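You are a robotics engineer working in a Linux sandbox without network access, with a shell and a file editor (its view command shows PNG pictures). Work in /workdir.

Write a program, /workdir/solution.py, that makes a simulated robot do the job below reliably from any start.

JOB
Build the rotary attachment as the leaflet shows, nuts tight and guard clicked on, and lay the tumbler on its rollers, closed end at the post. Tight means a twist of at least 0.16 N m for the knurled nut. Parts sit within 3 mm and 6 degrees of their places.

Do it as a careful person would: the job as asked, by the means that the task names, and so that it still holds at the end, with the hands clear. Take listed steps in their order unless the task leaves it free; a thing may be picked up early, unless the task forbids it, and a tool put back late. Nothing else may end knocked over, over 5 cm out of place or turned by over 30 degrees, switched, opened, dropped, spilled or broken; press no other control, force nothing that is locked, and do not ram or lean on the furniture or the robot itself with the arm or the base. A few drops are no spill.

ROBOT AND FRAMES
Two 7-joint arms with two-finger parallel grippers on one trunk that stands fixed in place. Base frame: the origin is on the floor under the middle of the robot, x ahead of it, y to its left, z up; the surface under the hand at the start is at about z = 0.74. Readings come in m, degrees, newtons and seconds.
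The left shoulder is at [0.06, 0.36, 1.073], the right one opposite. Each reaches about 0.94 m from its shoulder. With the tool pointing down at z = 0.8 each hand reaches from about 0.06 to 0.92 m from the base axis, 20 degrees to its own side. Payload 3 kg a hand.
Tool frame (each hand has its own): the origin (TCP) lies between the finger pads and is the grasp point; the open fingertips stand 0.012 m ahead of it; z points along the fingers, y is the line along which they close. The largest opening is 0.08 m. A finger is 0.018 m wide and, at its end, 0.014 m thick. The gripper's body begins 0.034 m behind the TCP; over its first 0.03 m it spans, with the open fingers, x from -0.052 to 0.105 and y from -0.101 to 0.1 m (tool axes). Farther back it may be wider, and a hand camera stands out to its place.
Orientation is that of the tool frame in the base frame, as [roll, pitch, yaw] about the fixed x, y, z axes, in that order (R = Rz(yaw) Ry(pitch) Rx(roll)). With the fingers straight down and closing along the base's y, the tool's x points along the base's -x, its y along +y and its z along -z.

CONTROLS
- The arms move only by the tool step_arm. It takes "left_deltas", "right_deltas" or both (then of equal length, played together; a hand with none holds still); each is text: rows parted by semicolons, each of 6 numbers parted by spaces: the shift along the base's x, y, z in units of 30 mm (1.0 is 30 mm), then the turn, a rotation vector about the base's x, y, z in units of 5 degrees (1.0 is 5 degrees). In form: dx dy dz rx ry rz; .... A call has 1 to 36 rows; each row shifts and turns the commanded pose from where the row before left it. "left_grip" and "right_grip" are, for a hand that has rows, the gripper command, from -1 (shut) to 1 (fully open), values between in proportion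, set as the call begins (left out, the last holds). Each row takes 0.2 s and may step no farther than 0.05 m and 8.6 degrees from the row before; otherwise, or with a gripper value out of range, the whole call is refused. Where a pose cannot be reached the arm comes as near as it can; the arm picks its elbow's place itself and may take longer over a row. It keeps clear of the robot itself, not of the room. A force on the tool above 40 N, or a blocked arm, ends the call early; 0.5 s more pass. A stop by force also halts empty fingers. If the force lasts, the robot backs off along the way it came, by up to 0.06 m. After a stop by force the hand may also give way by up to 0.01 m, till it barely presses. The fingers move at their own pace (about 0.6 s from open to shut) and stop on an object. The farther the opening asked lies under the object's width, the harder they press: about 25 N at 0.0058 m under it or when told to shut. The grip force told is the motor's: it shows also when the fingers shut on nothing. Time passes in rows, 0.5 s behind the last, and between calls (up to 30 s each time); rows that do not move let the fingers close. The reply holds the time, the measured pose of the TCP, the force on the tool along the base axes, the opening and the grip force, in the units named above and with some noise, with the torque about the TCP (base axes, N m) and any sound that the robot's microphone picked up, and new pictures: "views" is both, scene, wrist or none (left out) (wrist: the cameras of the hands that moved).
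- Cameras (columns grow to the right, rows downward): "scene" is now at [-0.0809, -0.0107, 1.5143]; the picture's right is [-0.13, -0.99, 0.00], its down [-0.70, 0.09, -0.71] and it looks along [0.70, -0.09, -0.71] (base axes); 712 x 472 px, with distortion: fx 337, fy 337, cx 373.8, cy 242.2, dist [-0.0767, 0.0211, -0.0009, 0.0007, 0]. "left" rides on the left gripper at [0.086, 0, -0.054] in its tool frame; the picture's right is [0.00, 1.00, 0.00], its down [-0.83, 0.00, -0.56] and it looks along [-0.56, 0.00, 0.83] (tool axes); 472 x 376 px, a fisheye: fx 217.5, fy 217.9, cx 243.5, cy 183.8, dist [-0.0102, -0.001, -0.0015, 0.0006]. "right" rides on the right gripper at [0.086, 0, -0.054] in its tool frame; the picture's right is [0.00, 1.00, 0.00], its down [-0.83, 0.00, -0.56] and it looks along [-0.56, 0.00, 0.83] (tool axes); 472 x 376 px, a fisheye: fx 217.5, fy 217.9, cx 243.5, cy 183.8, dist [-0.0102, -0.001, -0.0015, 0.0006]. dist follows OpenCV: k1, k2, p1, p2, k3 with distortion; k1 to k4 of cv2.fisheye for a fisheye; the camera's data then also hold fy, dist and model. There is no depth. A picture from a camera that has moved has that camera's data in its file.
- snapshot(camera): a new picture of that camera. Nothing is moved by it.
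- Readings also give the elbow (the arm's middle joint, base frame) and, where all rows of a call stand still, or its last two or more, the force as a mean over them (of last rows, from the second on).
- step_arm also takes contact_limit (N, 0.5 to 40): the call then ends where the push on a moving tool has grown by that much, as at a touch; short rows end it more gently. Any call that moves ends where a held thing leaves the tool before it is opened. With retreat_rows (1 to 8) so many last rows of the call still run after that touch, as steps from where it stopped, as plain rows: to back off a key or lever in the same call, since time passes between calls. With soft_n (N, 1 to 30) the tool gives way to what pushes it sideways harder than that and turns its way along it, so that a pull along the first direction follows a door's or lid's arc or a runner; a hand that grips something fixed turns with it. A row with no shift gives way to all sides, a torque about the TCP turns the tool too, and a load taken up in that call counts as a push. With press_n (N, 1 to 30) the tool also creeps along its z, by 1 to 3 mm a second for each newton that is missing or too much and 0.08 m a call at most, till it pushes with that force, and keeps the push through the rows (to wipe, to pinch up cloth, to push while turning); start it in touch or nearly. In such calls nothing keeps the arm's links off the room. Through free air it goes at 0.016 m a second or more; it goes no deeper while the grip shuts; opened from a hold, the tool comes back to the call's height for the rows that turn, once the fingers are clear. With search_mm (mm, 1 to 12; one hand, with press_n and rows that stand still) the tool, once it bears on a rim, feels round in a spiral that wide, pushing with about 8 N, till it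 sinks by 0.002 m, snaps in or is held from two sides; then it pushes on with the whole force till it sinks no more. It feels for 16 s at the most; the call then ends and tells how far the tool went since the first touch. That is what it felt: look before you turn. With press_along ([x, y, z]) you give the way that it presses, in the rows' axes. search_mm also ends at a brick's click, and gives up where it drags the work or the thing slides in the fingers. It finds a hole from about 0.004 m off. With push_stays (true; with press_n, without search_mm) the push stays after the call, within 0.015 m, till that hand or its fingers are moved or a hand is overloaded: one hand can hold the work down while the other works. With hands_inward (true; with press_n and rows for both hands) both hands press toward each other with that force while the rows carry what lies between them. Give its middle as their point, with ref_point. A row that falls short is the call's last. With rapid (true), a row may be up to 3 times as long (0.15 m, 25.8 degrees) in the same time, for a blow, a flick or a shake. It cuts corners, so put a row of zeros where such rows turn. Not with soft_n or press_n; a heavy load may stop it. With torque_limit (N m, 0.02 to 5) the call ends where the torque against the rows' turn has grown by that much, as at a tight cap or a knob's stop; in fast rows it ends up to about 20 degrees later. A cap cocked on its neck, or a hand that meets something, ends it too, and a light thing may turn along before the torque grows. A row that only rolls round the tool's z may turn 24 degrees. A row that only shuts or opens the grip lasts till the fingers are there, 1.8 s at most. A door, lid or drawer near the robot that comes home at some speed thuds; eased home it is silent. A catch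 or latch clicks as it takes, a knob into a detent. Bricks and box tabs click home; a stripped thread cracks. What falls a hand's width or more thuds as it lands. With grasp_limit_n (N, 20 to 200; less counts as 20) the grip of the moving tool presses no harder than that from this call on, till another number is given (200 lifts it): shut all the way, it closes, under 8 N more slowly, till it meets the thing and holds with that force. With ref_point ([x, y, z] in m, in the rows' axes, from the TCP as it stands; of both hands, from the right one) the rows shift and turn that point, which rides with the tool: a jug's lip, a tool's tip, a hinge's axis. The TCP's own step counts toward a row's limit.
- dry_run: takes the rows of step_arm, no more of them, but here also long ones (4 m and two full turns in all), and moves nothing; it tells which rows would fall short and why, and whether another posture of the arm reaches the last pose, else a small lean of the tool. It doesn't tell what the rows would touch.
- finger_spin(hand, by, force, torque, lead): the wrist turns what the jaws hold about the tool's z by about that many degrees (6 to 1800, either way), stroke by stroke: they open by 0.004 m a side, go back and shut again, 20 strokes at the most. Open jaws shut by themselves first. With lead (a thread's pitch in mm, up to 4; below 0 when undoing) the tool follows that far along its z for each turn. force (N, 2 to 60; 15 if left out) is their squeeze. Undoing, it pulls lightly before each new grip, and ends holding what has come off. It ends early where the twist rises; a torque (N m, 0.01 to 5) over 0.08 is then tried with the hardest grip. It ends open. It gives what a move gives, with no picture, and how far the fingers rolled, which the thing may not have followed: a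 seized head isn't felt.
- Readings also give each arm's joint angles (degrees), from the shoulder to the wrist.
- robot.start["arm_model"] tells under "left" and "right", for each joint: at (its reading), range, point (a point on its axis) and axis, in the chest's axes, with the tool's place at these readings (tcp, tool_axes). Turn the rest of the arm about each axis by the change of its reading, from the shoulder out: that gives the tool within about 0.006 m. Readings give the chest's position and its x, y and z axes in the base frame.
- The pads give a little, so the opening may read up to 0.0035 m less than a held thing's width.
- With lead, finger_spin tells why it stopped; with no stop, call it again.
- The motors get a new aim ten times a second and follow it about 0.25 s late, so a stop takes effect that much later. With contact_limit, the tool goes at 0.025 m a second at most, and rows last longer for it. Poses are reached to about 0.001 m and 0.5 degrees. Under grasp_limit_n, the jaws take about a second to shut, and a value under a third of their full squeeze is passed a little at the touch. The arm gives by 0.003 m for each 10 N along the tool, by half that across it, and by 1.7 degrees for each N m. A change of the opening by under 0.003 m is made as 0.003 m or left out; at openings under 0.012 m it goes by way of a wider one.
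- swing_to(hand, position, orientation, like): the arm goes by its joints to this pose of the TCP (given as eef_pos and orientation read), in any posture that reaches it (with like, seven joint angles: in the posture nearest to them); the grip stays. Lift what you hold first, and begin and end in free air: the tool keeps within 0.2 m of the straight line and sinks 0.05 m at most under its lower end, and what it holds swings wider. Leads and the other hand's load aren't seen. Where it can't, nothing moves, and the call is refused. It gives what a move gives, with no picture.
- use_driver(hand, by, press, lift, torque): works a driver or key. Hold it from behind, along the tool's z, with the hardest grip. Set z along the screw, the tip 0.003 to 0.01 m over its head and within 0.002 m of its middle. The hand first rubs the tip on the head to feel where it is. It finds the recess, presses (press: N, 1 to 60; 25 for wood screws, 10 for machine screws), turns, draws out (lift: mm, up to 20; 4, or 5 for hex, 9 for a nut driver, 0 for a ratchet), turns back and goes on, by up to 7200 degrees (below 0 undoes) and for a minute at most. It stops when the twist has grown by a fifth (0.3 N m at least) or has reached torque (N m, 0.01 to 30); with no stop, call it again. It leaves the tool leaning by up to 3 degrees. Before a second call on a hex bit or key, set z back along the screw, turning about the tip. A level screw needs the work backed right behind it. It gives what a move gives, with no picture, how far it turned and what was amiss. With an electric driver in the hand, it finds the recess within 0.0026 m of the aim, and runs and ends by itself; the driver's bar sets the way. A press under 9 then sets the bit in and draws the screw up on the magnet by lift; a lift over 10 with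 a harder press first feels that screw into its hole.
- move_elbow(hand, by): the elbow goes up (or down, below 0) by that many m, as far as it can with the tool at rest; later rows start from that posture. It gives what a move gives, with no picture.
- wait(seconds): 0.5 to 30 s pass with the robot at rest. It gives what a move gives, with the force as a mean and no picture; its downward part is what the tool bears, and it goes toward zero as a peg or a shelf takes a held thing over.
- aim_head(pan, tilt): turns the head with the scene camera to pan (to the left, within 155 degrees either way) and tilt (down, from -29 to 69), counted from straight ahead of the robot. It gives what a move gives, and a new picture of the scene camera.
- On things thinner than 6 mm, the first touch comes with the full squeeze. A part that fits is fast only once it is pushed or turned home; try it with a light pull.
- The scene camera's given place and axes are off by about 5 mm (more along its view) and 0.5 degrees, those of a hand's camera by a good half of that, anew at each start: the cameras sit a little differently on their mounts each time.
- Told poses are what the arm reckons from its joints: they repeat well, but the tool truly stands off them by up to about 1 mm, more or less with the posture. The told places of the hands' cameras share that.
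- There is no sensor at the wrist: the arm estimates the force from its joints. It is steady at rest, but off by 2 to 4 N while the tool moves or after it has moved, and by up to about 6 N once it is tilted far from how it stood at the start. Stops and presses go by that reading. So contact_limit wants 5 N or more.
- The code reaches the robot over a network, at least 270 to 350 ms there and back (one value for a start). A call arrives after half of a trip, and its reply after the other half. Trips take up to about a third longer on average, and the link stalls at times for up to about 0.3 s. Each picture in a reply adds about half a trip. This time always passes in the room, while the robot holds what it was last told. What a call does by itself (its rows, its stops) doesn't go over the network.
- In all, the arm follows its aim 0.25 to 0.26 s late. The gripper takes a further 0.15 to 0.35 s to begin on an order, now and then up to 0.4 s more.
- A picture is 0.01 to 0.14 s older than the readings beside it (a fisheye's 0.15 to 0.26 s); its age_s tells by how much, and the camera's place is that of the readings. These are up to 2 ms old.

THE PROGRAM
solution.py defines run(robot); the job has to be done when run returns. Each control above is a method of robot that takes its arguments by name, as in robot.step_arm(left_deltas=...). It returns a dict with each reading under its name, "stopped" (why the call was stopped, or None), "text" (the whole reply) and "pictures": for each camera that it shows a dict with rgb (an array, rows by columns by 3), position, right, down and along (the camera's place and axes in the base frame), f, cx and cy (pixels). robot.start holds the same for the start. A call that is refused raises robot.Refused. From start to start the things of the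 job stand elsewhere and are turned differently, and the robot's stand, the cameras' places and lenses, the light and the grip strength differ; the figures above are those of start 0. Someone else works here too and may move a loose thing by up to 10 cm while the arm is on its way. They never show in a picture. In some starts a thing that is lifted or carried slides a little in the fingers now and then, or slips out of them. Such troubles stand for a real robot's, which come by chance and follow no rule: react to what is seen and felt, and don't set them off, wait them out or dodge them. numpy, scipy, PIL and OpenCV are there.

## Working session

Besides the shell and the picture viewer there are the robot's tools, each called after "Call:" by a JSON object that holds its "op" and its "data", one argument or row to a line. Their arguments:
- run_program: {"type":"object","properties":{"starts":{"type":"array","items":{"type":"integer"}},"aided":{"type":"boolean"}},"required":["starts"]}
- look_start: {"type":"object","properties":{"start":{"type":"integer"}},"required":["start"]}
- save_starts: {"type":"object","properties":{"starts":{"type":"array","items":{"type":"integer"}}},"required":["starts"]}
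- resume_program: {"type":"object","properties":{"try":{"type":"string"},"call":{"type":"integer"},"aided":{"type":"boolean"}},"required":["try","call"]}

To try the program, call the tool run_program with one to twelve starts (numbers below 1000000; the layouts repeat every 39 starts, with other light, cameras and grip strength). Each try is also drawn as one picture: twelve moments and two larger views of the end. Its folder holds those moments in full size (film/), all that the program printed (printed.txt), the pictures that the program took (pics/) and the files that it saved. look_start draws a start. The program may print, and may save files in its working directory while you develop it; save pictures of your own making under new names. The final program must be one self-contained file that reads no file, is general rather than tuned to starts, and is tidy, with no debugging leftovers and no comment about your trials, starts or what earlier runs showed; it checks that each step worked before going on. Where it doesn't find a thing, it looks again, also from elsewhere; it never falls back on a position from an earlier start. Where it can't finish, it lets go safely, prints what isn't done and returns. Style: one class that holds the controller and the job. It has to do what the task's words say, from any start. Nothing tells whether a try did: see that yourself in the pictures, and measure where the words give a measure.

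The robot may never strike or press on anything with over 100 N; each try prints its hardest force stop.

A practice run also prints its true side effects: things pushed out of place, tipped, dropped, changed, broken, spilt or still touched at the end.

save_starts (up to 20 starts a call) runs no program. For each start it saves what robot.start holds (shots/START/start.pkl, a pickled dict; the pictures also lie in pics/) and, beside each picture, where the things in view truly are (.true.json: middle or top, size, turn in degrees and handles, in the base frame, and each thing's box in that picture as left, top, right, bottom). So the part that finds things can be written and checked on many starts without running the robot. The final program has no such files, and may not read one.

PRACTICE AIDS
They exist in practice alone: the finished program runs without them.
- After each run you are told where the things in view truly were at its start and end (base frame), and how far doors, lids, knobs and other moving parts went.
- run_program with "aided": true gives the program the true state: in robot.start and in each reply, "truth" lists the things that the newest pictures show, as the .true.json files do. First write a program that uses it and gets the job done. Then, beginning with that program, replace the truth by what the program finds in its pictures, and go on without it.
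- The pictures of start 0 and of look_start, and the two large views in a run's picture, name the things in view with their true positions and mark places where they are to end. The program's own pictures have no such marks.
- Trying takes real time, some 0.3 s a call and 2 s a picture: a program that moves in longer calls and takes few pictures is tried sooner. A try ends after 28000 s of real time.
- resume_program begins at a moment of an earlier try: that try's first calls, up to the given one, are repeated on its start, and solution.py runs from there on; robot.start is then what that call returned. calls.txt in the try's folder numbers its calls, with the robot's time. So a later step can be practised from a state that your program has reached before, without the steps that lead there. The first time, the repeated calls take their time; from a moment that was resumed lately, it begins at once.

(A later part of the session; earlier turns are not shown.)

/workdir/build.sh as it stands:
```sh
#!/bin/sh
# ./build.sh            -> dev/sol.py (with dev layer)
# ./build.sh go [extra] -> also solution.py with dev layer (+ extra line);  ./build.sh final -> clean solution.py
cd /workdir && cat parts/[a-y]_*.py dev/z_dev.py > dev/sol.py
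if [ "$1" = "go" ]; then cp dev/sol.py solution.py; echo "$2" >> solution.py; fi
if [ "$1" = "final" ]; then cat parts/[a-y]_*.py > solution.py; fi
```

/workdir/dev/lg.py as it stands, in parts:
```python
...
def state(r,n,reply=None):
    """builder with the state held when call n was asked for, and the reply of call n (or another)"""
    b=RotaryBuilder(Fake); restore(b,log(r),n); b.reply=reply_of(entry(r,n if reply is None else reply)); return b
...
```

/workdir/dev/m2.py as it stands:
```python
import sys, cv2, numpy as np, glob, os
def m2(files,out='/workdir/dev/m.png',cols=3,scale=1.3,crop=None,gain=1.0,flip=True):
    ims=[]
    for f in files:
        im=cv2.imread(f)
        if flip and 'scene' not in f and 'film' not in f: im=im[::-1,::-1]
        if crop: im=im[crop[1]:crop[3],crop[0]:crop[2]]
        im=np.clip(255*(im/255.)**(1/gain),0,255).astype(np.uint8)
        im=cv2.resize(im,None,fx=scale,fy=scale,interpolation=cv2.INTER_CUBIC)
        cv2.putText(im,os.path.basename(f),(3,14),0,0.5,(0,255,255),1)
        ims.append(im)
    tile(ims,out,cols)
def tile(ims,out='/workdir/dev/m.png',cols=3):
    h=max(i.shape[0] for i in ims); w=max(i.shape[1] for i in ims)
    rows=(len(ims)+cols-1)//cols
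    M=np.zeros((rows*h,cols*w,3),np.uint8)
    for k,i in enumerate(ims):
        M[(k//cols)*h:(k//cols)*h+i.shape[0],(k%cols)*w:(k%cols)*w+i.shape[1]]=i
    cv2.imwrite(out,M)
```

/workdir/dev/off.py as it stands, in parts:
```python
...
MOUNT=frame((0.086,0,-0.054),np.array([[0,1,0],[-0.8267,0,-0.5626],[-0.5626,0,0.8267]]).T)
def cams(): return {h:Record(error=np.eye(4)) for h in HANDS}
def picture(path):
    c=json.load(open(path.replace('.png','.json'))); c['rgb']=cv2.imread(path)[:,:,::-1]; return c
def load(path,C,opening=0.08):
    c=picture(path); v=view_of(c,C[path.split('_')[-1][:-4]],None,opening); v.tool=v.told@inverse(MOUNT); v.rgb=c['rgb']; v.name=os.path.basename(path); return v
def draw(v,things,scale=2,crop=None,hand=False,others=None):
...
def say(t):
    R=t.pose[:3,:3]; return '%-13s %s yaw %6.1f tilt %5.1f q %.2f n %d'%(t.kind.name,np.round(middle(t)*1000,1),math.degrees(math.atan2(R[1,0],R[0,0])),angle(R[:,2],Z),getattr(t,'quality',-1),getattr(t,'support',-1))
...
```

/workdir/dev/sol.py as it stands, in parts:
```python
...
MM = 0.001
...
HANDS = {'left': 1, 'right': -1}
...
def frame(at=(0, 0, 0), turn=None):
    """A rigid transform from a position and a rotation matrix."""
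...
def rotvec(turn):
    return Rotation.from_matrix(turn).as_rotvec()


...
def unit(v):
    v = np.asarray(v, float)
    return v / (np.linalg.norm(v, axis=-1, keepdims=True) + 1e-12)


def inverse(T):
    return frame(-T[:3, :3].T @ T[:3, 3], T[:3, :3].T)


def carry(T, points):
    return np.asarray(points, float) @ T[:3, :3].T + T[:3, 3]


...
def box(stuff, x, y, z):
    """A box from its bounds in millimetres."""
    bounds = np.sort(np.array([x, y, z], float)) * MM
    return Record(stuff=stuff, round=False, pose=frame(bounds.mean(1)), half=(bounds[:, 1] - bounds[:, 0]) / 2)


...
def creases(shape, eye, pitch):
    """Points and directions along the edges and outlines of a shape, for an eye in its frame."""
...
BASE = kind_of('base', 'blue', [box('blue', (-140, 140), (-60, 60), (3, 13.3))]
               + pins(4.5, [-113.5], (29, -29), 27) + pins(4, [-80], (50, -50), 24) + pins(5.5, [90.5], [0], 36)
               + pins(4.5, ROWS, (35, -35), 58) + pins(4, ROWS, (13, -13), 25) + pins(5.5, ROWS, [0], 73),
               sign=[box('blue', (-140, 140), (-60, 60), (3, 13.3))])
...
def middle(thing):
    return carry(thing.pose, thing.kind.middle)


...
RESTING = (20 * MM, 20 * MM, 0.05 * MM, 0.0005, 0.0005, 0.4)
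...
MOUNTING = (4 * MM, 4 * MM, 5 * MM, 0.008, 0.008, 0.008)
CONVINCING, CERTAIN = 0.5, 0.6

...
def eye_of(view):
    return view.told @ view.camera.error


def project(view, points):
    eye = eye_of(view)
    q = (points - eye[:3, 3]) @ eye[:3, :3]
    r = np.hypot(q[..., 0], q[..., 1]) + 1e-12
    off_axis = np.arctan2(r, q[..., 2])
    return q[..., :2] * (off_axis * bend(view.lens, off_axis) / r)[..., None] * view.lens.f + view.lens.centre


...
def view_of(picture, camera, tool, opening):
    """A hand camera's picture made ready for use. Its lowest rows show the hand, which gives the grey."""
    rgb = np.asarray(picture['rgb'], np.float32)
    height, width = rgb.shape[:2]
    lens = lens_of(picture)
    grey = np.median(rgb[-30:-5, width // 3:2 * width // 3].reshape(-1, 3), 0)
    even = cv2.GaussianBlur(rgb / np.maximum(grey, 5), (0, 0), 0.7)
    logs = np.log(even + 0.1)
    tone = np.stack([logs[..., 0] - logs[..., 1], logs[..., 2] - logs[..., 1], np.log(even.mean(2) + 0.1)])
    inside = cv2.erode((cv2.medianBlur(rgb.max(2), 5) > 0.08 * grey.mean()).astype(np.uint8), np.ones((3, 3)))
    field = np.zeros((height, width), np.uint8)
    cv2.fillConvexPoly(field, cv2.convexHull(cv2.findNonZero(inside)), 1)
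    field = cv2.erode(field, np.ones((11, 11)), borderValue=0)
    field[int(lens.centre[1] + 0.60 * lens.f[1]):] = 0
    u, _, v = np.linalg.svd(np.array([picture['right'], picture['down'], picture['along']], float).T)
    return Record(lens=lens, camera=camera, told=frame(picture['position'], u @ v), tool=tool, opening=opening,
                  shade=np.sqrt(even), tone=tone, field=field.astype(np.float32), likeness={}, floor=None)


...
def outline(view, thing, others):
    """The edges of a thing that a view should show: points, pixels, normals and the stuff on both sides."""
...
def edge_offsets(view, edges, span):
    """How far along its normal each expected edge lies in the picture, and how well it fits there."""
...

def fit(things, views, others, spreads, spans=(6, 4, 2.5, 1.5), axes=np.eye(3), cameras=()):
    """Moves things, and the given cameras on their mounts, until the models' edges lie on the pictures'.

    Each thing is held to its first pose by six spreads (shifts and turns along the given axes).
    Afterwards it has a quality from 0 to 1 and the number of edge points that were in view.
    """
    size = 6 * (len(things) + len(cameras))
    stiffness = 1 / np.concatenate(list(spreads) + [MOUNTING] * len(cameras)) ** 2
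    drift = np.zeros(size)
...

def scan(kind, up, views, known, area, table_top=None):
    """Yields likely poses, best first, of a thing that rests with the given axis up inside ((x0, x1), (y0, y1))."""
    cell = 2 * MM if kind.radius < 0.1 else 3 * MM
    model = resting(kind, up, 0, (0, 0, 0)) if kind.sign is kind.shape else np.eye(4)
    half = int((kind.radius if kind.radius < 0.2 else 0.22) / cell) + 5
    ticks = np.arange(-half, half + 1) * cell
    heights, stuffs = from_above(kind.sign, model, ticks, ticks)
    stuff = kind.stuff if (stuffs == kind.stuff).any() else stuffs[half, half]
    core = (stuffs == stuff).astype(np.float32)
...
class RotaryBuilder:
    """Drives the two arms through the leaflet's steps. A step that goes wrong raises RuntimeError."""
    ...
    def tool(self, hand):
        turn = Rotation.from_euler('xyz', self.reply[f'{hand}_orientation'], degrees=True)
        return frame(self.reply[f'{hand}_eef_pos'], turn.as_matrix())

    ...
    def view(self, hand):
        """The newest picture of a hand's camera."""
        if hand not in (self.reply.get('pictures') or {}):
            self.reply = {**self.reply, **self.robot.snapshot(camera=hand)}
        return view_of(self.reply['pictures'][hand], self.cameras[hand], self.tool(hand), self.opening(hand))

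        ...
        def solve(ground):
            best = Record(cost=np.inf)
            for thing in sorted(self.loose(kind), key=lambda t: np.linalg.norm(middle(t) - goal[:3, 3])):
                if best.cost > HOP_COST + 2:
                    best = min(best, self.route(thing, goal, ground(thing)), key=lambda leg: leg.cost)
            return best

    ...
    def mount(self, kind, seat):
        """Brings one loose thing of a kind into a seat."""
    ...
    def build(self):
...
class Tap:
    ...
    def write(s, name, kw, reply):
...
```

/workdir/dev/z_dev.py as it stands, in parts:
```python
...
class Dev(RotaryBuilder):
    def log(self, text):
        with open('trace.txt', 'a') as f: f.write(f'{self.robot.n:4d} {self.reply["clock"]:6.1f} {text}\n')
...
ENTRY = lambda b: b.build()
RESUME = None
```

```bash
cd /workdir; cat runs/014_start2/trace.txt | cut -c1-160
```

```text
  55  153.1  0.0  0.0 before [-0.4 -0.1  0.3] after [-0.9 -0.4 -8.1] dF [-2.5 -0.6  2.7] 
  57  157.2  0.0  1.0 before [ 0.1  1.  -0.4] after [-0.8  0.6 -8. ] dF [-2.  -0.1  3.4] 
  59  161.4  0.0 -1.0 before [ 0.  -1.  -0.1] after [ 0.5 -1.2 -6.5] dF [-1.   0.7  4.3] 
  61  165.6  0.0  2.0 before [ 0.   1.8 -0.3] after [ 0.1  1.8 -6.5] dF [-1.1  1.5  3.9] 
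  63  169.7  0.0 -2.0 before [ 0.1 -2.1 -0.2] after [ 0.4 -2.4 -6.6] dF [1.2 0.3 5. ] 
  64  171.2   held(slid [-0.1  0.1  0. ] 0.1) bearing block q0.78 [763 -62 823] err [-2.2 -1.6 -2. ] yaw -96.3/-96.0 tilt 0.2/0
  64  171.2   base(True moved [-0.  -0.5] 0.03) base q0.69 [800  53 778] err [-1.4 -1.   2. ] yaw -96.1/-96.0 tilt 0.0/0
  66  175.7  1.0  0.0 before [ 0.8  0.3 -0.3] after [ 1.7  0.  -6.2] dF [0.5 0.4 3.4] 
  68  179.9  1.0  1.0 before [0.9 1.3 0.1] after [ 1.4  1.3 -6.4] dF [-0.9  0.4  4.3] 
  70  184.0  1.0 -1.0 before [ 1.6 -1.3  0.2] after [ 1.5 -1.4 -6.6] dF [-1.   0.3  4.4] 
  72  188.2  1.0  2.0 before [ 1.   1.5 -0.1] after [ 1.4  1.6 -6.5] dF [-0.7  0.6  4.4] 
  74  192.3  1.0 -2.0 before [ 1.3 -1.8  0.1] after [ 1.4 -2.  -6.5] dF [-0.9 -0.1  5.3] 
  75  193.8   held(slid [-0.2 -0.1  0. ] 0.2) bearing block q0.77 [763 -62 822] err [-2.2 -0.9 -1.8] yaw -96.2/-96.0 tilt 0.4/0
  75  193.8   base(True moved [0.1 0. ] 0.00) base q0.72 [800  53 778] err [-1.3 -1.   2. ] yaw -96.1/-96.0 tilt 0.0/0
  77  198.2 -1.0  0.0 before [-0.7  0.1  0.1] after [-1.   0.3 -8.3] dF [-1.  -0.9  2.6] 
  79  202.5 -1.0  1.0 before [-0.7  1.1 -0.1] after [-1.2  0.5 -8.3] dF [ 0.  -3.7  1.7] 
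  81  206.6 -1.0 -1.0 before [-1.2 -0.8 -0.9] after [-1.1 -0.9 -8.5] dF [-1.4 -0.6  1.2] 
  83  210.8 -1.0  2.0 before [-0.5  2.4  0.5] after [-0.7  1.6 -6.5] dF [-0.3  0.5  3.8] 
  85  214.9 -1.0 -2.0 before [-0.5 -1.9 -0.1] after [-0.6 -2.5 -6.3] dF [ 0.4 -0.4  3.1] 
  86  216.4   held(slid [-0.3  0.1 -0.1] 0.1) bearing block q0.75 [763 -62 822] err [-2.9 -1.6 -1.2] yaw -96.2/-96.0 tilt 0.5/0
  86  216.4   base(True moved [-0.4  0. ] 0.03) base q0.71 [799  53 778] err [-1.7 -0.9  2. ] yaw -96.1/-96.0 tilt 0.0/0
  88  221.0  2.0  0.0 before [ 2.1  0.1 -0.5] after [ 2.4  0.2 -6.6] dF [-0.1  1.1  4. ] 
  90  225.1  2.0  1.0 before [1.6 0.8 0.5] after [ 2.   0.6 -6.6] dF [ 0.3 -0.5  3.8] 
  92  229.3  2.0 -1.0 before [ 1.9 -1.1  0. ] after [ 2.3 -1.1 -6.3] dF [ 0.7 -0.2  3.8] 
  94  233.5  2.0  2.0 before [ 1.7  2.2 -0.4] after [ 2.4  1.7 -6.5] dF [-0.6  0.2  3.9] 
  96  237.7  2.0 -2.0 before [ 2.5 -1.8  0.1] after [ 2.2 -2.3 -4.5] dF [-4.4  2.3  7.2] 
  97  239.1   held(slid [ 0.2 -0.   0.2] 0.5) bearing block q0.77 [763 -61 822] err [-2.8 -1.2 -1.8] yaw -96.1/-96.0 tilt 1.0/0
  97  239.1   base(True moved [ 0.3 -0.2] 0.03) base q0.70 [800  53 778] err [-1.4 -1.1  2. ] yaw -96.1/-96.0 tilt 0.0/0
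  99  243.6 -2.0  0.0 before [-2.2  0.   0.1] after [-2.1  0.  -9.4] dF [ 1.  -0.4  0.8] 
 101  247.7 -2.0  1.0 before [-1.8  0.7  0.4] after [-2.   0.4 -8.4] dF [-1.  -0.6  0.7] 
 103  251.9 -2.0 -1.0 before [-2.2 -0.7  0.2] after [-1.6 -0.6 -9.2] dF [-0.1  0.8  0. ] 
 105  256.0 -2.0  2.0 before [-2.2  1.3  0.5] after [-2.1  0.8 -8.2] dF [-1.8 -2.1  1.6] 
 107  260.2 -2.0 -2.0 before [-1.8 -1.8 -0.7] after [-1.2 -0.9 -8.4] dF [0.5 3.5 2.2] 
 108  261.6   held(slid [ 0.3  0.1 -0.1] 0.2) bearing block q0.77 [763 -62 822] err [-2.2 -1.7 -1.7] yaw -96.1/-96.0 tilt 0.8/0
 108  261.6   base(True moved [0.1 0.1] 0.03) base q0.70 [800  53 778] err [-1.3 -1.   2. ] yaw -96.1/-96.0 tilt 0.0/0
 110  266.1  3.0  0.0 before [ 2.7 -0.6 -0.1] after [ 2.4 -0.3 -4.7] dF [-0.9  2.4  6.3] 
 112  270.3  3.0  1.0 before [ 2.6  0.6 -0.2] after [ 2.6  0.7 -4.6] dF [-3.3  2.4  7.1] 
 114  274.6  3.0 -1.0 before [ 2.6 -1.3  0.5] after [ 2.5 -1.5 -4.7] dF [-2.9  0.4  5.8] 
 116  278.7  3.0  2.0 before [ 2.7  2.2 -0.5] after [ 2.7  2.1 -4.7] dF [-2.5  1.8  7.5] 
 118  282.9  3.0 -2.0 before [ 2.5 -1.8  0.2] after [ 2.2 -2.  -4.4] dF [-3.3  1.5  6.3] 
 119  284.4   held(slid [-0.5 -0.1 -0.2] 0.2) bearing block q0.78 [763 -62 823] err [-2.7 -2.  -1.1] yaw -95.9/-96.0 tilt 0.9/0
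 119  284.4   base(True moved [-0.3 -0.1] 0.00) base q0.70 [799  53 778] err [-1.6 -1.2  2. ] yaw -96.1/-96.0 tilt 0.0/0
 121  288.9 -3.0  0.0 before [-2.9 -0.3 -0.2] after [-2.2  0.1 -9.1] dF [ 2.1  0.  -0.4] 
 123  293.0 -3.0  1.0 before [-3.5  0.7  0.3] after [-2.5  0.7 -8. ] dF [ 1.8 -1.5  3.5] 
 125  297.2 -3.0 -1.0 before [-2.5 -0.8  0. ] after [-1.9 -0.7 -9. ] dF [ 3.8  1.5 -0.2] 
 127  301.4 -3.0  2.0 before [-3.5  2.5 -0.4] after [-3.   2.3 -6.5] dF [-0.3 -0.4  3.8] 
 129  305.6 -3.0 -2.0 before [-3.2 -1.7 -0.2] after [-2.4 -0.9 -8.3] dF [0.  1.4 2. ] 
 130  307.0   held(slid [ 0.2 -0.1  0.1] 0.2) bearing block q0.78 [762 -62 822] err [-2.6 -1.  -1.9] yaw -96.0/-96.0 tilt 0.9/0
 130  307.0   base(True moved [0.3 0.3] 0.00) base q0.69 [800  53 778] err [-1.3 -0.9  2. ] yaw -96.1/-96.0 tilt 0.0/0
```

```bash
cd /workdir/dev
python lg.py 013_start2 p 48,88,161,43 1.6 None 2
```

```text
(no output)
```

View /workdir/dev/m.png

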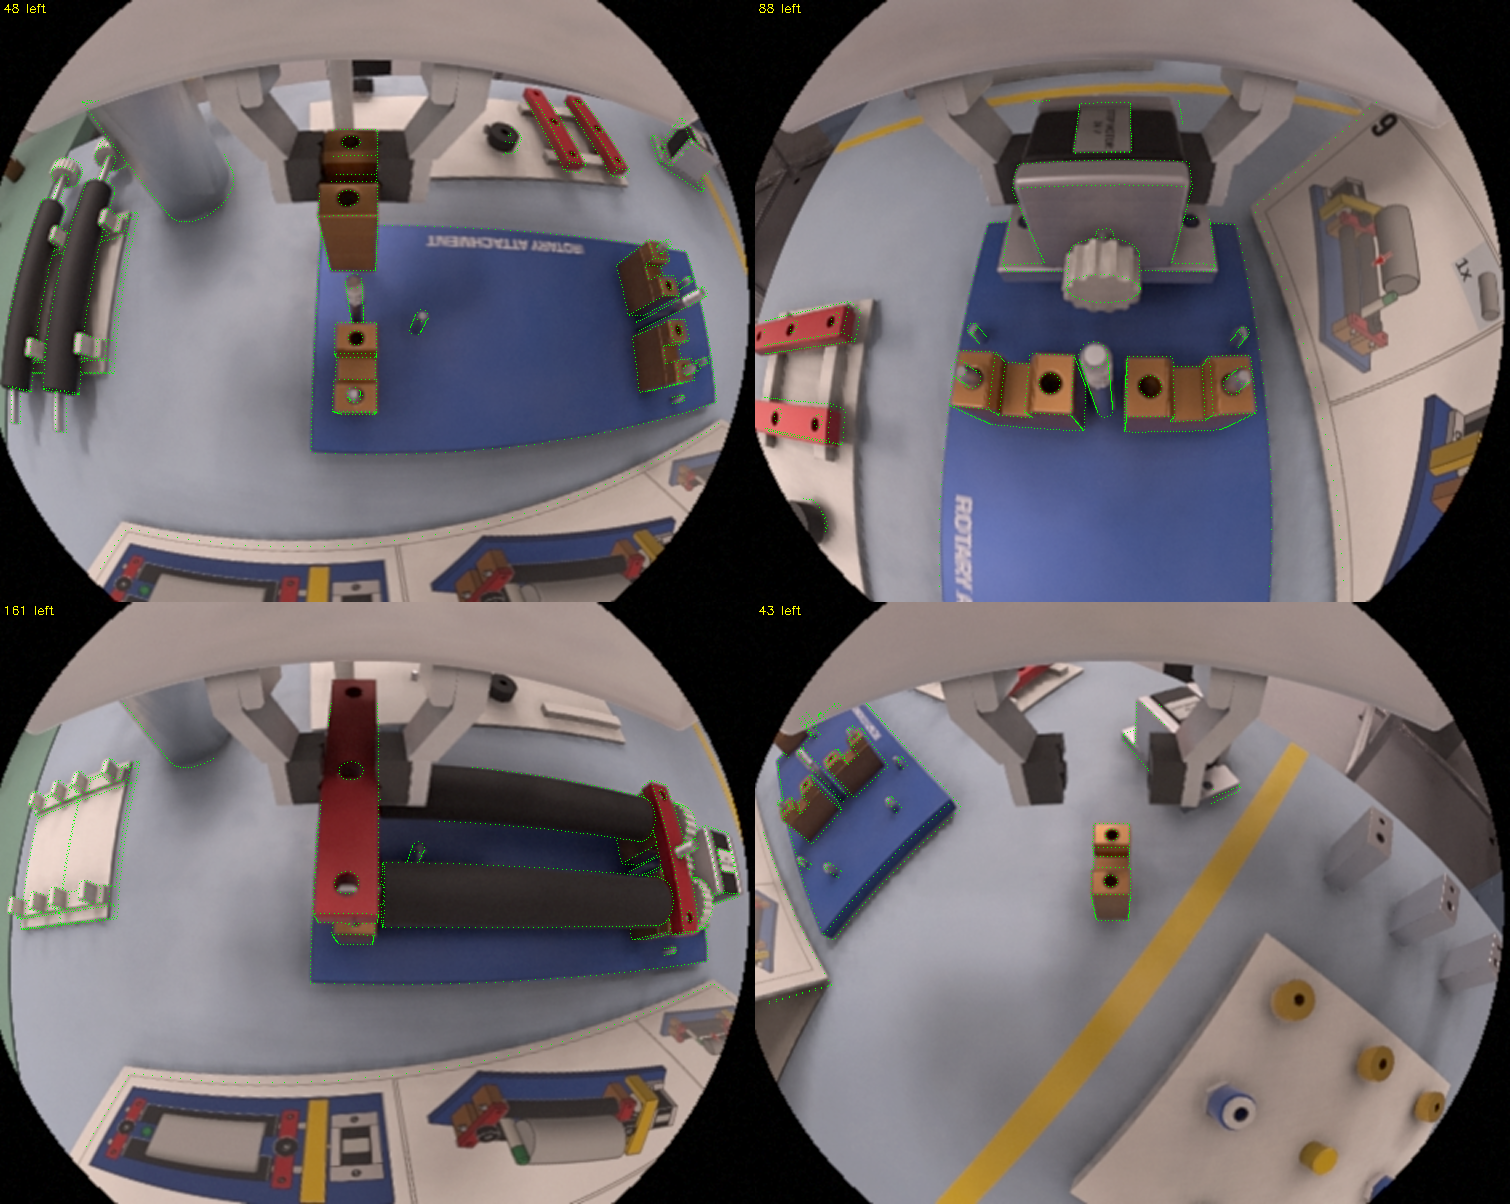

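```bash
cd /workdir/dev; cat > v3.py <<'E'
from lg import *
ims=[]
for r,n in (('013_start2',2),('013_start2',8),('013_start2',43),('013_start0',3),('013_start0',22),('013_start0',51)):
    b=state(r,60,n); h=list(b.reply['pictures'])[0]; v=b.view(h); rgb=b.reply['pictures'][h]['rgb']
    for s in (1,-1):
        c=project(v,carry(v.tool,np.array([9*MM,s*(v.opening/2+5*MM),3*MM]))).astype(int); S=6; R=24
        im=cv2.resize((255*(rgb[c[1]-R:c[1]+R,c[0]-R:c[0]+R,::-1]/255)**0.6).astype(np.uint8),None,fx=S,fy=S,interpolation=cv2.INTER_CUBIC)
        i=v.opening/MM/2
        P,_=creases([box('black',(-9,9),(s*i,s*(i+10)),(-6,12))],np.zeros(3),1.2*MM)
        for p in (project(v,carry(v.tool,P))-(c-R)+.5)*S-.5: cv2.circle(im,(int(round(p[0])),int(round(p[1]))),0,(0,255,0),-1)
        ims.append(im[::-1,::-1])
tile(ims,cols=4)
E
python v3.py
```

```text
(no output)
```

View /workdir/dev/m.png

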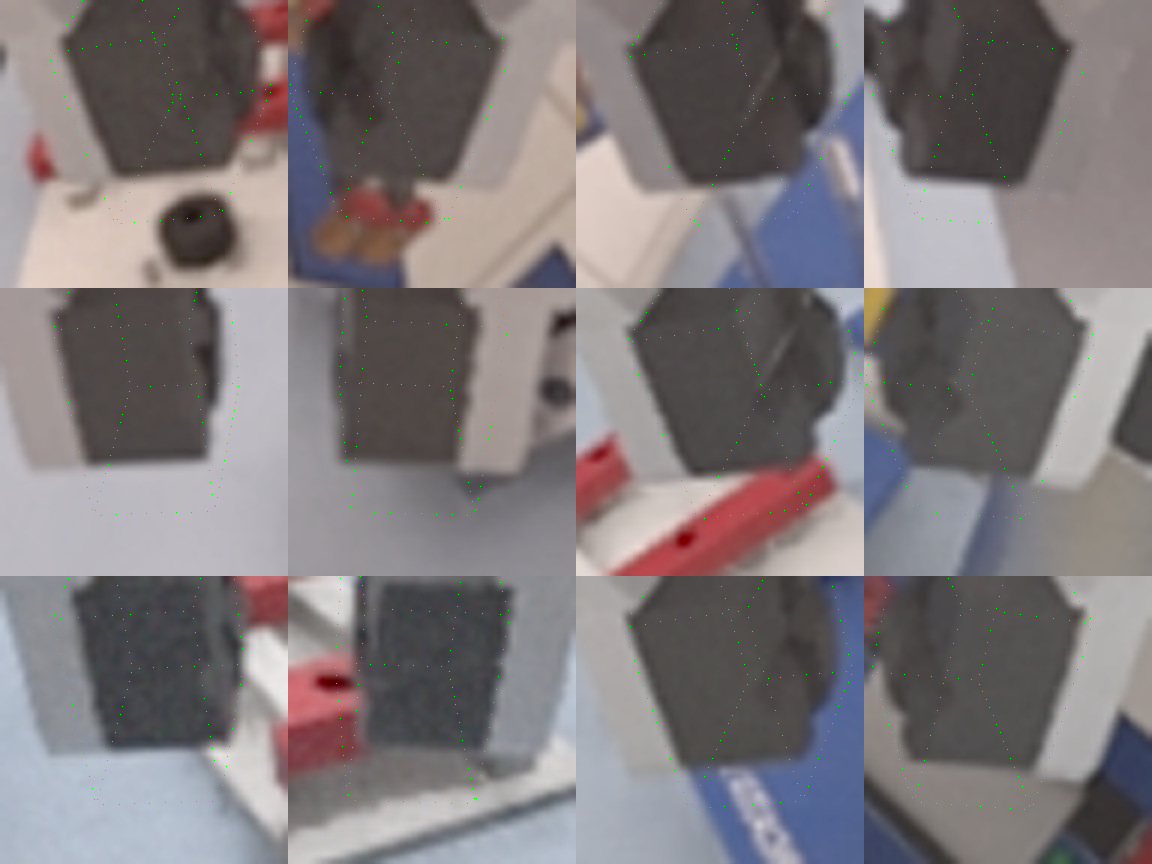

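```bash
cd /workdir; python - <<'E'
p='parts/c_vision.py'; s=open(p).read()
a=s.index('def fit(things'); b=s.index('def scan(')
s=s[:a]+'''def pad_edges(view):
    """The outer edges of the finger pads, which tie a camera to its tool."""
    back, tip, thick, half = PAD_BACK, PAD_TIP, PAD_THICK, 8.8
    lines = np.array([[(-half, thick, back), (half, thick, back)], [(half, thick, back), (half, thick, tip)],
                      [(half, thick, tip), (half, 1, tip)]]) * MM + view.opening / 2 * Y
    lines = carry(view.tool, np.vstack([lines, lines[:, ::-1] * [1, -1, 1]]))
    runs = np.repeat(lines[:, 1] - lines[:, 0], 8, 0)
    points = np.repeat(lines[:, 0], 8, 0) + np.tile(np.linspace(0.15, 0.85, 8), 6)[:, None] * runs
    pixels = project(view, points)
    normals = unit(project(view, points + 0.01 * runs) - pixels)[:, ::-1] * [1, -1]
    return Record(points=points, pixels=pixels, normals=normals, stuff=np.repeat([['black'], ['table']], 48, 1),
                  own=np.repeat([[True], [False]], 48, 1), weights=np.ones(48))


def nudge(step):
    return frame(step[:3], cv2.Rodrigues(step[3:])[0])


def fit(things, views, others, spreads, spans=(6, 4, 2.5, 1.5), axes=np.eye(3), cameras=()):
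    """Moves things until their edges lie on the pictures'; given cameras move on their mounts, and the arms a little.

    Each thing is held to its first pose by six spreads (shifts and turns along the given axes).
    Afterwards it has a quality from 0 to 1 and the number of edge points that were in view.
    """
    bodies = [*things, *cameras, *(views if cameras else ())]
    slots = {id(body): slice(6 * i, 6 * i + 6) for i, body in enumerate(bodies)}
    spreads = list(spreads) + [MOUNTING] * len(cameras)
    stiffness = 1 / np.concatenate(spreads + [ARM_ERROR] * (len(bodies) - len(spreads))) ** 2
    drift = np.zeros(len(stiffness))
    for body in bodies[len(things):]:
        drift[slots[id(body)]] = np.r_[body.error[:3, 3], rotvec(body.error[:3, :3])]
    for span in spans:
        rows = []
        for thing, view in itertools.product(things + [None] * bool(cameras), views):
            edges = outline(view, thing, others) if thing else pad_edges(view)
            if edges is None:
                continue
            offset, merit = edge_offsets(view, edges, span)
            nudged = project(view, edges.points + 1e-5 * np.eye(3)[:, None]) - edges.pixels
            pull = (nudged * edges.normals).sum(2).T / 1e-5
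            movers = [(thing, frame(middle(thing), axes), 1), (view, view.tool, -1)] if thing else []
            table = np.zeros((len(offset), len(drift)))
            for body, origin, sign in movers + [(view.camera, eye_of(view), -1)]:
                if id(body) in slots:
                    lever = np.cross(edges.points - origin[:3, 3], pull)
                    table[:, slots[id(body)]] = sign * np.hstack([pull @ origin[:3, :3], lever @ origin[:3, :3]])
            rows.append((table, offset, merit, edges.weights, np.full(len(offset), id(thing))))
        if not rows:
            for thing in things:
                thing.quality, thing.support = 0, 0
            return
        table, offset, merit, share, owner = map(np.concatenate, zip(*rows))
        step = np.zeros(len(drift))
        for width in (span, span / 2, span / 3):
            weight = share * merit / (1 + ((offset - table @ step) / width) ** 2) / max(1, span / 2) ** 2
            normal = table.T @ (table * weight[:, None]) + np.diag(stiffness)
            step = np.linalg.solve(normal, table.T @ (weight * offset) - stiffness * drift)
        drift += step
        match = np.minimum(1, merit / 0.4) * np.exp(-0.5 * ((offset - table @ step) / 1.1) ** 2)
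        for thing in things:
            origin, mine = frame(middle(thing), axes), owner == id(thing)
            thing.pose = origin @ nudge(step[slots[id(thing)]]) @ inverse(origin) @ thing.pose
            thing.support = share[mine].sum()
            thing.quality = (share * match)[mine].sum() / (thing.support + 6)
        for body in bodies[len(things):]:
            body.error = body.error @ nudge(step[slots[id(body)]])
        for view in views if cameras else ():
            view.tool = view.tool @ nudge(step[slots[id(view)]])


'''+s[b:]
s=s.replace("    return view.told @ view.camera.error","    return view.tool @ view.mount @ view.camera.error")
s=s.replace("""    return Record(lens=lens, camera=camera, told=frame(picture['position'], u @ v), tool=tool, opening=opening,
""","""    told = frame(picture['position'], u @ v)
    return Record(lens=lens, camera=camera, told=told, tool=tool, mount=inverse(tool) @ told, error=np.eye(4), opening=opening,
""")
s=s.replace("CONVINCING, CERTAIN","ARM_ERROR = (0.6 * MM, 0.6 * MM, 0.6 * MM, 0.0015, 0.0015, 0.0015)\nPAD_BACK, PAD_TIP, PAD_THICK = -8, 8.5, 10\nCONVINCING, CERTAIN")
open(p,'w').write(s)
p='dev/off.py'; s=open(p).read()
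s=s.replace("v=view_of(c,C[path.split('_')[-1][:-4]],None,opening); v.tool=v.told@inverse(MOUNT); ","v=view_of(c,C[path.split('_')[-1][:-4]],np.eye(4),opening); v.tool=v.told@inverse(MOUNT); v.mount=MOUNT; ")
open(p,'w').write(s)
E
./build.sh; cd dev; cat > v4.py <<'E'
from lg import *
import sol,pickle
# mounts as told, and pad fit over all saved starts
V=[]
for i in range(39):
    st=pickle.load(open('/workdir/shots/%d/start.pkl'%i,'rb'))
    b=RotaryBuilder(Record(start=st))
    for h in HANDS: V.append(b.view(h))
M=np.array([np.r_[v.mount[:3,3]*1000,np.degrees(rotvec(MOUNT[:3,:3].T@v.mount[:3,:3]))] for v in V]); print('mount',M.mean(0),M.std(0))
def go():
    E=[];R=[]
    for v in V:
        v.camera.error=np.eye(4); fit([],[v],[],[],(12,8,5,3,2,1.5),cameras=[v.camera]); E.append(v.mount[:3,:3]@v.camera.error[:3,3]*1000)
        o,m=edge_offsets(v,pad_edges(v),1.5); R.append([np.average(o[k*8:k*8+8],weights=m[k*8:k*8+8]+1e-6) for k in range(6)]+[m[k*8:k*8+8].mean() for k in range(6)])
    E=np.array(E); print(sol.PAD_BACK,sol.PAD_TIP,sol.PAD_THICK,'mean',E.mean(0),'sd',E.std(0),'res',np.median(R,0)); return E
for pb,pt,th in eval(sys.argv[1]):
    sol.PAD_BACK,sol.PAD_TIP,sol.PAD_THICK=pb,pt,th; E=go()
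print(np.sort(E,0)[[0,1,2,3,-4,-3,-2,-1]].T)
E
python v4.py "[(-8,8.5,10),(-8.8,8.8,10),(-8,9,10),(-8,9,10.5)]"
```

```text
mount [ 86.29   0.07 -54.22   0.03  -0.     0.02] [0.69 0.68 0.49 0.05 0.05 0.05]
-8 8.5 10 mean [ 0.17 -0.12 -1.87] sd [1.96 1.3  1.99] res [-0.12  0.03  0.02  0.05  0.03 -0.09  0.04  0.1   0.09  0.09  0.09  0.09]
-8.8 8.8 10 mean [ 0.33 -0.32 -1.72] sd [1.8  1.46 1.81] res [ 0.04  0.05 -0.02  0.02  0.05 -0.07  0.04  0.1   0.09  0.04  0.09  0.09]
-8 9 10 mean [ 0.28 -0.13 -1.68] sd [2.   1.37 2.03] res [ 0.01  0.03 -0.01  0.1  -0.01 -0.04  0.05  0.1   0.09  0.06  0.09  0.09]
-8 9 10.5 mean [ 0.23 -0.21 -1.64] sd [2.03 1.54 2.02] res [ 0.02  0.02  0.01 -0.05  0.01 -0.07  0.04  0.1   0.09  0.05  0.09  0.09]
[[-5.69 -4.02 -3.63 -3.6   3.6   3.67  4.06  5.99]
 [-3.49 -3.38 -3.29 -2.98  2.3   2.3   3.21  5.14]
 [-6.91 -6.77 -5.02 -4.86  2.15  2.6   2.68  2.85]]
```

```bash
cd /workdir; sed -i 's/- pixels)\[:, ::-1\] \* \[1, -1\]/- pixels)[:, ::-1] * [-1, 1]/' parts/c_vision.py; ./build.sh; cd dev; python v4.py "[(-8,8.5,10),(-8.8,8.8,10),(-8,9,10),(-8,9,10.5)]"; python - <<'E'
from lg import *
r='013_start2'
for e in log(r)[:60]:
    for h in (e['reply'].get('pictures') or {}):
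        if h=='left':
            v=state(r,60,e['n']).view(h); print(e['n'],v.mount[:3,3]*1000,np.degrees(rotvec(MOUNT[:3,:3].T@v.mount[:3,:3])))
E
```

```text
mount [ 86.29   0.07 -54.22   0.03  -0.     0.02] [0.69 0.68 0.49 0.05 0.05 0.05]
-8 8.5 10 mean [ 1.89  0.   -3.07] sd [2.11 1.72 3.02] res [-0.63  0.44 -0.49 -0.36  0.39 -0.32  0.91  0.92  0.86  0.87  0.9   0.8 ]
-8.8 8.8 10 mean [ 2.25 -0.14 -3.14] sd [1.76 1.52 2.85] res [ 0.02  0.01  0.01 -0.04  0.01  0.    0.06  0.87  0.87  0.74  0.8   0.8 ]
-8 9 10 mean [ 2.01 -0.06 -2.71] sd [1.93 1.6  3.01] res [ 0.02  0.04 -0.06 -0.    0.01 -0.02  0.63  0.91  0.86  0.84  0.86  0.79]
-8 9 10.5 mean [ 2.51 -0.01 -3.26] sd [2.06 1.66 3.12] res [-0.02  0.11 -0.15  0.01  0.05 -0.05  0.9   0.92  0.84  0.69  0.88  0.78]
[[ -1.83  -1.05  -0.78  -0.7    6.15   6.77   7.15   9.1 ]
 [ -3.82  -3.4   -3.18  -3.03   2.68   2.86   3.55   3.77]
 [-11.31  -9.87  -8.51  -7.66   3.06   3.73   5.52   7.22]]
0 [ 86.89  -0.9  -53.65] [ 0.05 -0.03 -0.05]
6 [ 86.7   -0.95 -53.65] [ 0.04 -0.07  0.  ]
7 [ 86.78  -0.43 -53.95] [ 0.07 -0.05 -0.  ]
8 [ 85.5   -0.36 -53.9 ] [-0.01 -0.05 -0.  ]
9 [ 86.7   -0.95 -53.8 ] [ 0.08 -0.04  0.  ]
10 [ 87.14  -0.17 -54.17] [0.15 0.01 0.02]
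14 [ 86.84  -1.   -54.01] [ 0.09 -0.04 -0.11]
15 [ 86.59  -1.07 -53.74] [ 0.08 -0.04 -0.09]
19 [ 86.9   -1.18 -54.06] [ 0.07 -0.03 -0.07]
20 [ 86.5   -0.76 -53.82] [ 0.09 -0.04 -0.03]
24 [ 86.4   -0.77 -54.14] [ 0.12 -0.06  0.01]
25 [ 86.8   -0.89 -53.85] [ 0.12 -0.04 -0.03]
31 [ 86.85  -1.1  -54.  ] [ 0.07 -0.08 -0.08]
32 [ 87.36  -0.52 -54.41] [0.15 0.08 0.01]
36 [ 86.68  -0.94 -54.11] [ 0.05 -0.04 -0.03]
37 [ 86.97  -0.52 -54.04] [ 0.09  0.01 -0.04]
38 [ 86.84  -1.01 -54.01] [ 0.08 -0.04 -0.08]
42 [ 86.57  -0.88 -54.02] [ 0.1  -0.07 -0.05]
43 [ 85.06   0.08 -54.19] [-0.13  0.04  0.04]
47 [ 85.71   0.81 -54.03] [-0.05  0.08 -0.03]
48 [ 85.69   0.87 -53.73] [-0.08  0.08 -0.03]
54 [ 85.8    0.95 -54.07] [-0.04  0.05 -0.01]
58 [ 85.6    0.62 -54.23] [-0.02  0.12  0.04]
```

```bash
cd /workdir/dev; cat > v5.py <<'E'
from lg import *
import sol
sol.PAD_BACK,sol.PAD_TIP,sol.PAD_THICK=-8,9,10
MOUNT=frame((0.086,0,-0.054),MOUNT[:3,:3])
for r in sys.argv[1:]:
  L=log(r)
  for mode in ('told','reading'):
    C=cams(); V=[]
    for e in L:
        for h in (e['reply'].get('pictures') or {}):
            if h in HANDS and e['n']<L[-1]['n'] and (e['n']<10 or 'insert' in e['stack'] or 'mount>let_go' in e['stack']):
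                b=state(r,e['n']+1,e['n']); b.cameras=C; v=b.view(h); v.n=e['n']; v.hand=h; v.others=b.things
                v.d=(v.told-v.tool@MOUNT)[:3,3]*1000; v.mount=MOUNT
                if mode=='told': v.tool=v.told@inverse(MOUNT)
                v.t0=v.tool; V.append(v)
    base=state(r,L[-1]['n']).base
    o0=sol.outline
    sol.outline=lambda view,thing,others:o0(view,thing,[t for t in view.others if t.kind is not BASE])
    fit([base],V,[],[RESTING],(8,5,3,2,1.5,1.5),cameras=list(C.values())); sol.outline=o0
    E=np.array([(v.tool-v.t0)[:3,3]*1000 for v in V]); A=np.array([np.degrees(rotvec(v.tool[:3,:3]@v.t0[:3,:3].T)) for v in V])
    print(r,mode,say(base),'sd',E.std(0),A.std(0),[np.r_[c.error[:3,3],rotvec(c.error[:3,:3])]*1000 for c in C.values()])
    if r==sys.argv[-1]:
        for v,e,a in list(zip(V,E,A))[::3]: print('   ',v.n,v.hand[0],'d',v.d,'slip',e,a)
E
python v5.py 013_start0 013_start2
```

```text
013_start0 told base          [755.4 -30.6 778. ] yaw  -86.4 tilt   0.0 q 0.77 n 9413 sd [0.51 0.45 0.46] [0.03 0.03 0.04] [array([-2.15,  0.08, -1.16, -1.54, -0.88, -1.74]), array([-3.47, -2.4 ,  2.16, -2.07, -4.91, -1.73])]
013_start0 reading base          [756.  -31.2 778. ] yaw  -86.4 tilt   0.0 q 0.77 n 9473 sd [0.51 0.4  0.36] [0.04 0.03 0.05] [array([-2.05,  0.2 , -1.19, -0.27, -1.64, -0.75]), array([-3.27, -2.62,  2.26, -4.65, -6.63, -0.74])]
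013_start2 told base          [799.5  53.4 777.9] yaw  -96.3 tilt   0.0 q 0.74 n 13047 sd [0.43 0.75 0.48] [0.03 0.02 0.04] [array([-4.33, -2.71, -2.9 , -2.89,  2.29, -8.08]), array([-0.43, -3.73, -2.95, -4.23, -0.22,  2.46])]
    0 r d [-0.71  0.3   0.35] slip [-0.11  0.06  0.2 ] [ 0.03 -0.02  0.02]
    2 r d [-0.37  0.28  0.65] slip [-1.04 -0.78 -0.02] [-0.01  0.06  0.01]
    6 l d [-0.69 -0.95 -0.35] slip [-0.08  1.07 -0.31] [ 0.06  0.01 -0.02]
    9 l d [-0.7  -0.95 -0.2 ] slip [-0.57  0.84  0.38] [0.02 0.   0.01]
    19 l d [-1.   -1.08 -0.18] slip [-0.06  0.42  0.45] [-0.02 -0.01  0.04]
    31 l d [-0.96 -1.   -0.12] slip [0.21 0.43 0.29] [ 0.01 -0.01 -0.03]
    38 l d [-0.84 -0.92 -0.42] slip [0.58 0.76 0.93] [ 0.04 -0.04 -0.07]
    48 l d [-0.32 -0.84 -0.34] slip [-0.59 -0.45  0.22] [ 0.02 -0.01 -0.  ]
    74 r d [-0.84  0.63  0.6 ] slip [ 0.37 -1.56 -0.28] [-0.04 -0.   -0.05]
    88 l d [-0.86 -0.96  0.05] slip [0.65 1.39 0.72] [-0.02  0.    0.04]
    110 l d [-0.67 -1.17 -0.19] slip [0.45 1.5  0.38] [-0.02 -0.02  0.05]
    126 r d [-0.42  0.14  0.7 ] slip [-0.63 -0.75 -0.87] [-0.    0.05  0.12]
    142 l d [-1.04 -0.91 -0.29] slip [0.52 0.27 0.49] [-0.   -0.02  0.01]
    161 l d [-0.31 -0.68 -0.2 ] slip [-0.26 -0.05  0.17] [ 0.01  0.01 -0.03]
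013_start2 reading base          [800.2  54.  778. ] yaw  -96.3 tilt   0.0 q 0.72 n 13060 sd [0.38 0.55 0.35] [0.03 0.02 0.04] [array([-4.26, -2.51, -2.87, -1.02,  1.97, -8.29]), array([-0.57, -3.69, -2.87, -4.19,  1.1 ,  2.12])]
    0 r d [-0.71  0.3   0.35] slip [-0.35  0.03 -0.04] [0.01 0.03 0.03]
    2 r d [-0.37  0.28  0.65] slip [-0.74 -0.47  0.21] [ 0.01  0.04 -0.01]
    6 l d [-0.69 -0.95 -0.35] slip [-0.16  0.78 -0.23] [ 0.05  0.01 -0.03]
    9 l d [-0.7  -0.95 -0.2 ] slip [-0.59  0.43  0.25] [ 0.01  0.   -0.01]
    19 l d [-1.   -1.08 -0.18] slip [-0.3  -0.12  0.26] [-0.05 -0.01  0.06]
    31 l d [-0.96 -1.   -0.12] slip [-0.06 -0.13  0.2 ] [-0.03 -0.01 -0.02]
    38 l d [-0.84 -0.92 -0.42] slip [0.42 0.59 0.55] [ 0.03 -0.02 -0.05]
    48 l d [-0.32 -0.84 -0.34] slip [-0.51 -0.76 -0.  ] [-0.02  0.01  0.01]
    74 r d [-0.84  0.63  0.6 ] slip [ 0.27 -0.84 -0.28] [-0.03 -0.   -0.06]
    88 l d [-0.86 -0.96  0.05] slip [0.43 0.92 0.69] [-0.02  0.02  0.03]
    110 l d [-0.67 -1.17 -0.19] slip [0.34 0.7  0.16] [-0.02 -0.01  0.05]
    126 r d [-0.42  0.14  0.7 ] slip [-0.29 -0.29 -0.41] [-0.    0.04  0.11]
    142 l d [-1.04 -0.91 -0.29] slip [ 0.25 -0.02  0.19] [-0.01 -0.01  0.04]
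    161 l d [-0.31 -0.68 -0.2 ] slip [-0.12 -0.15 -0.01] [-0.01  0.01 -0.04]
```

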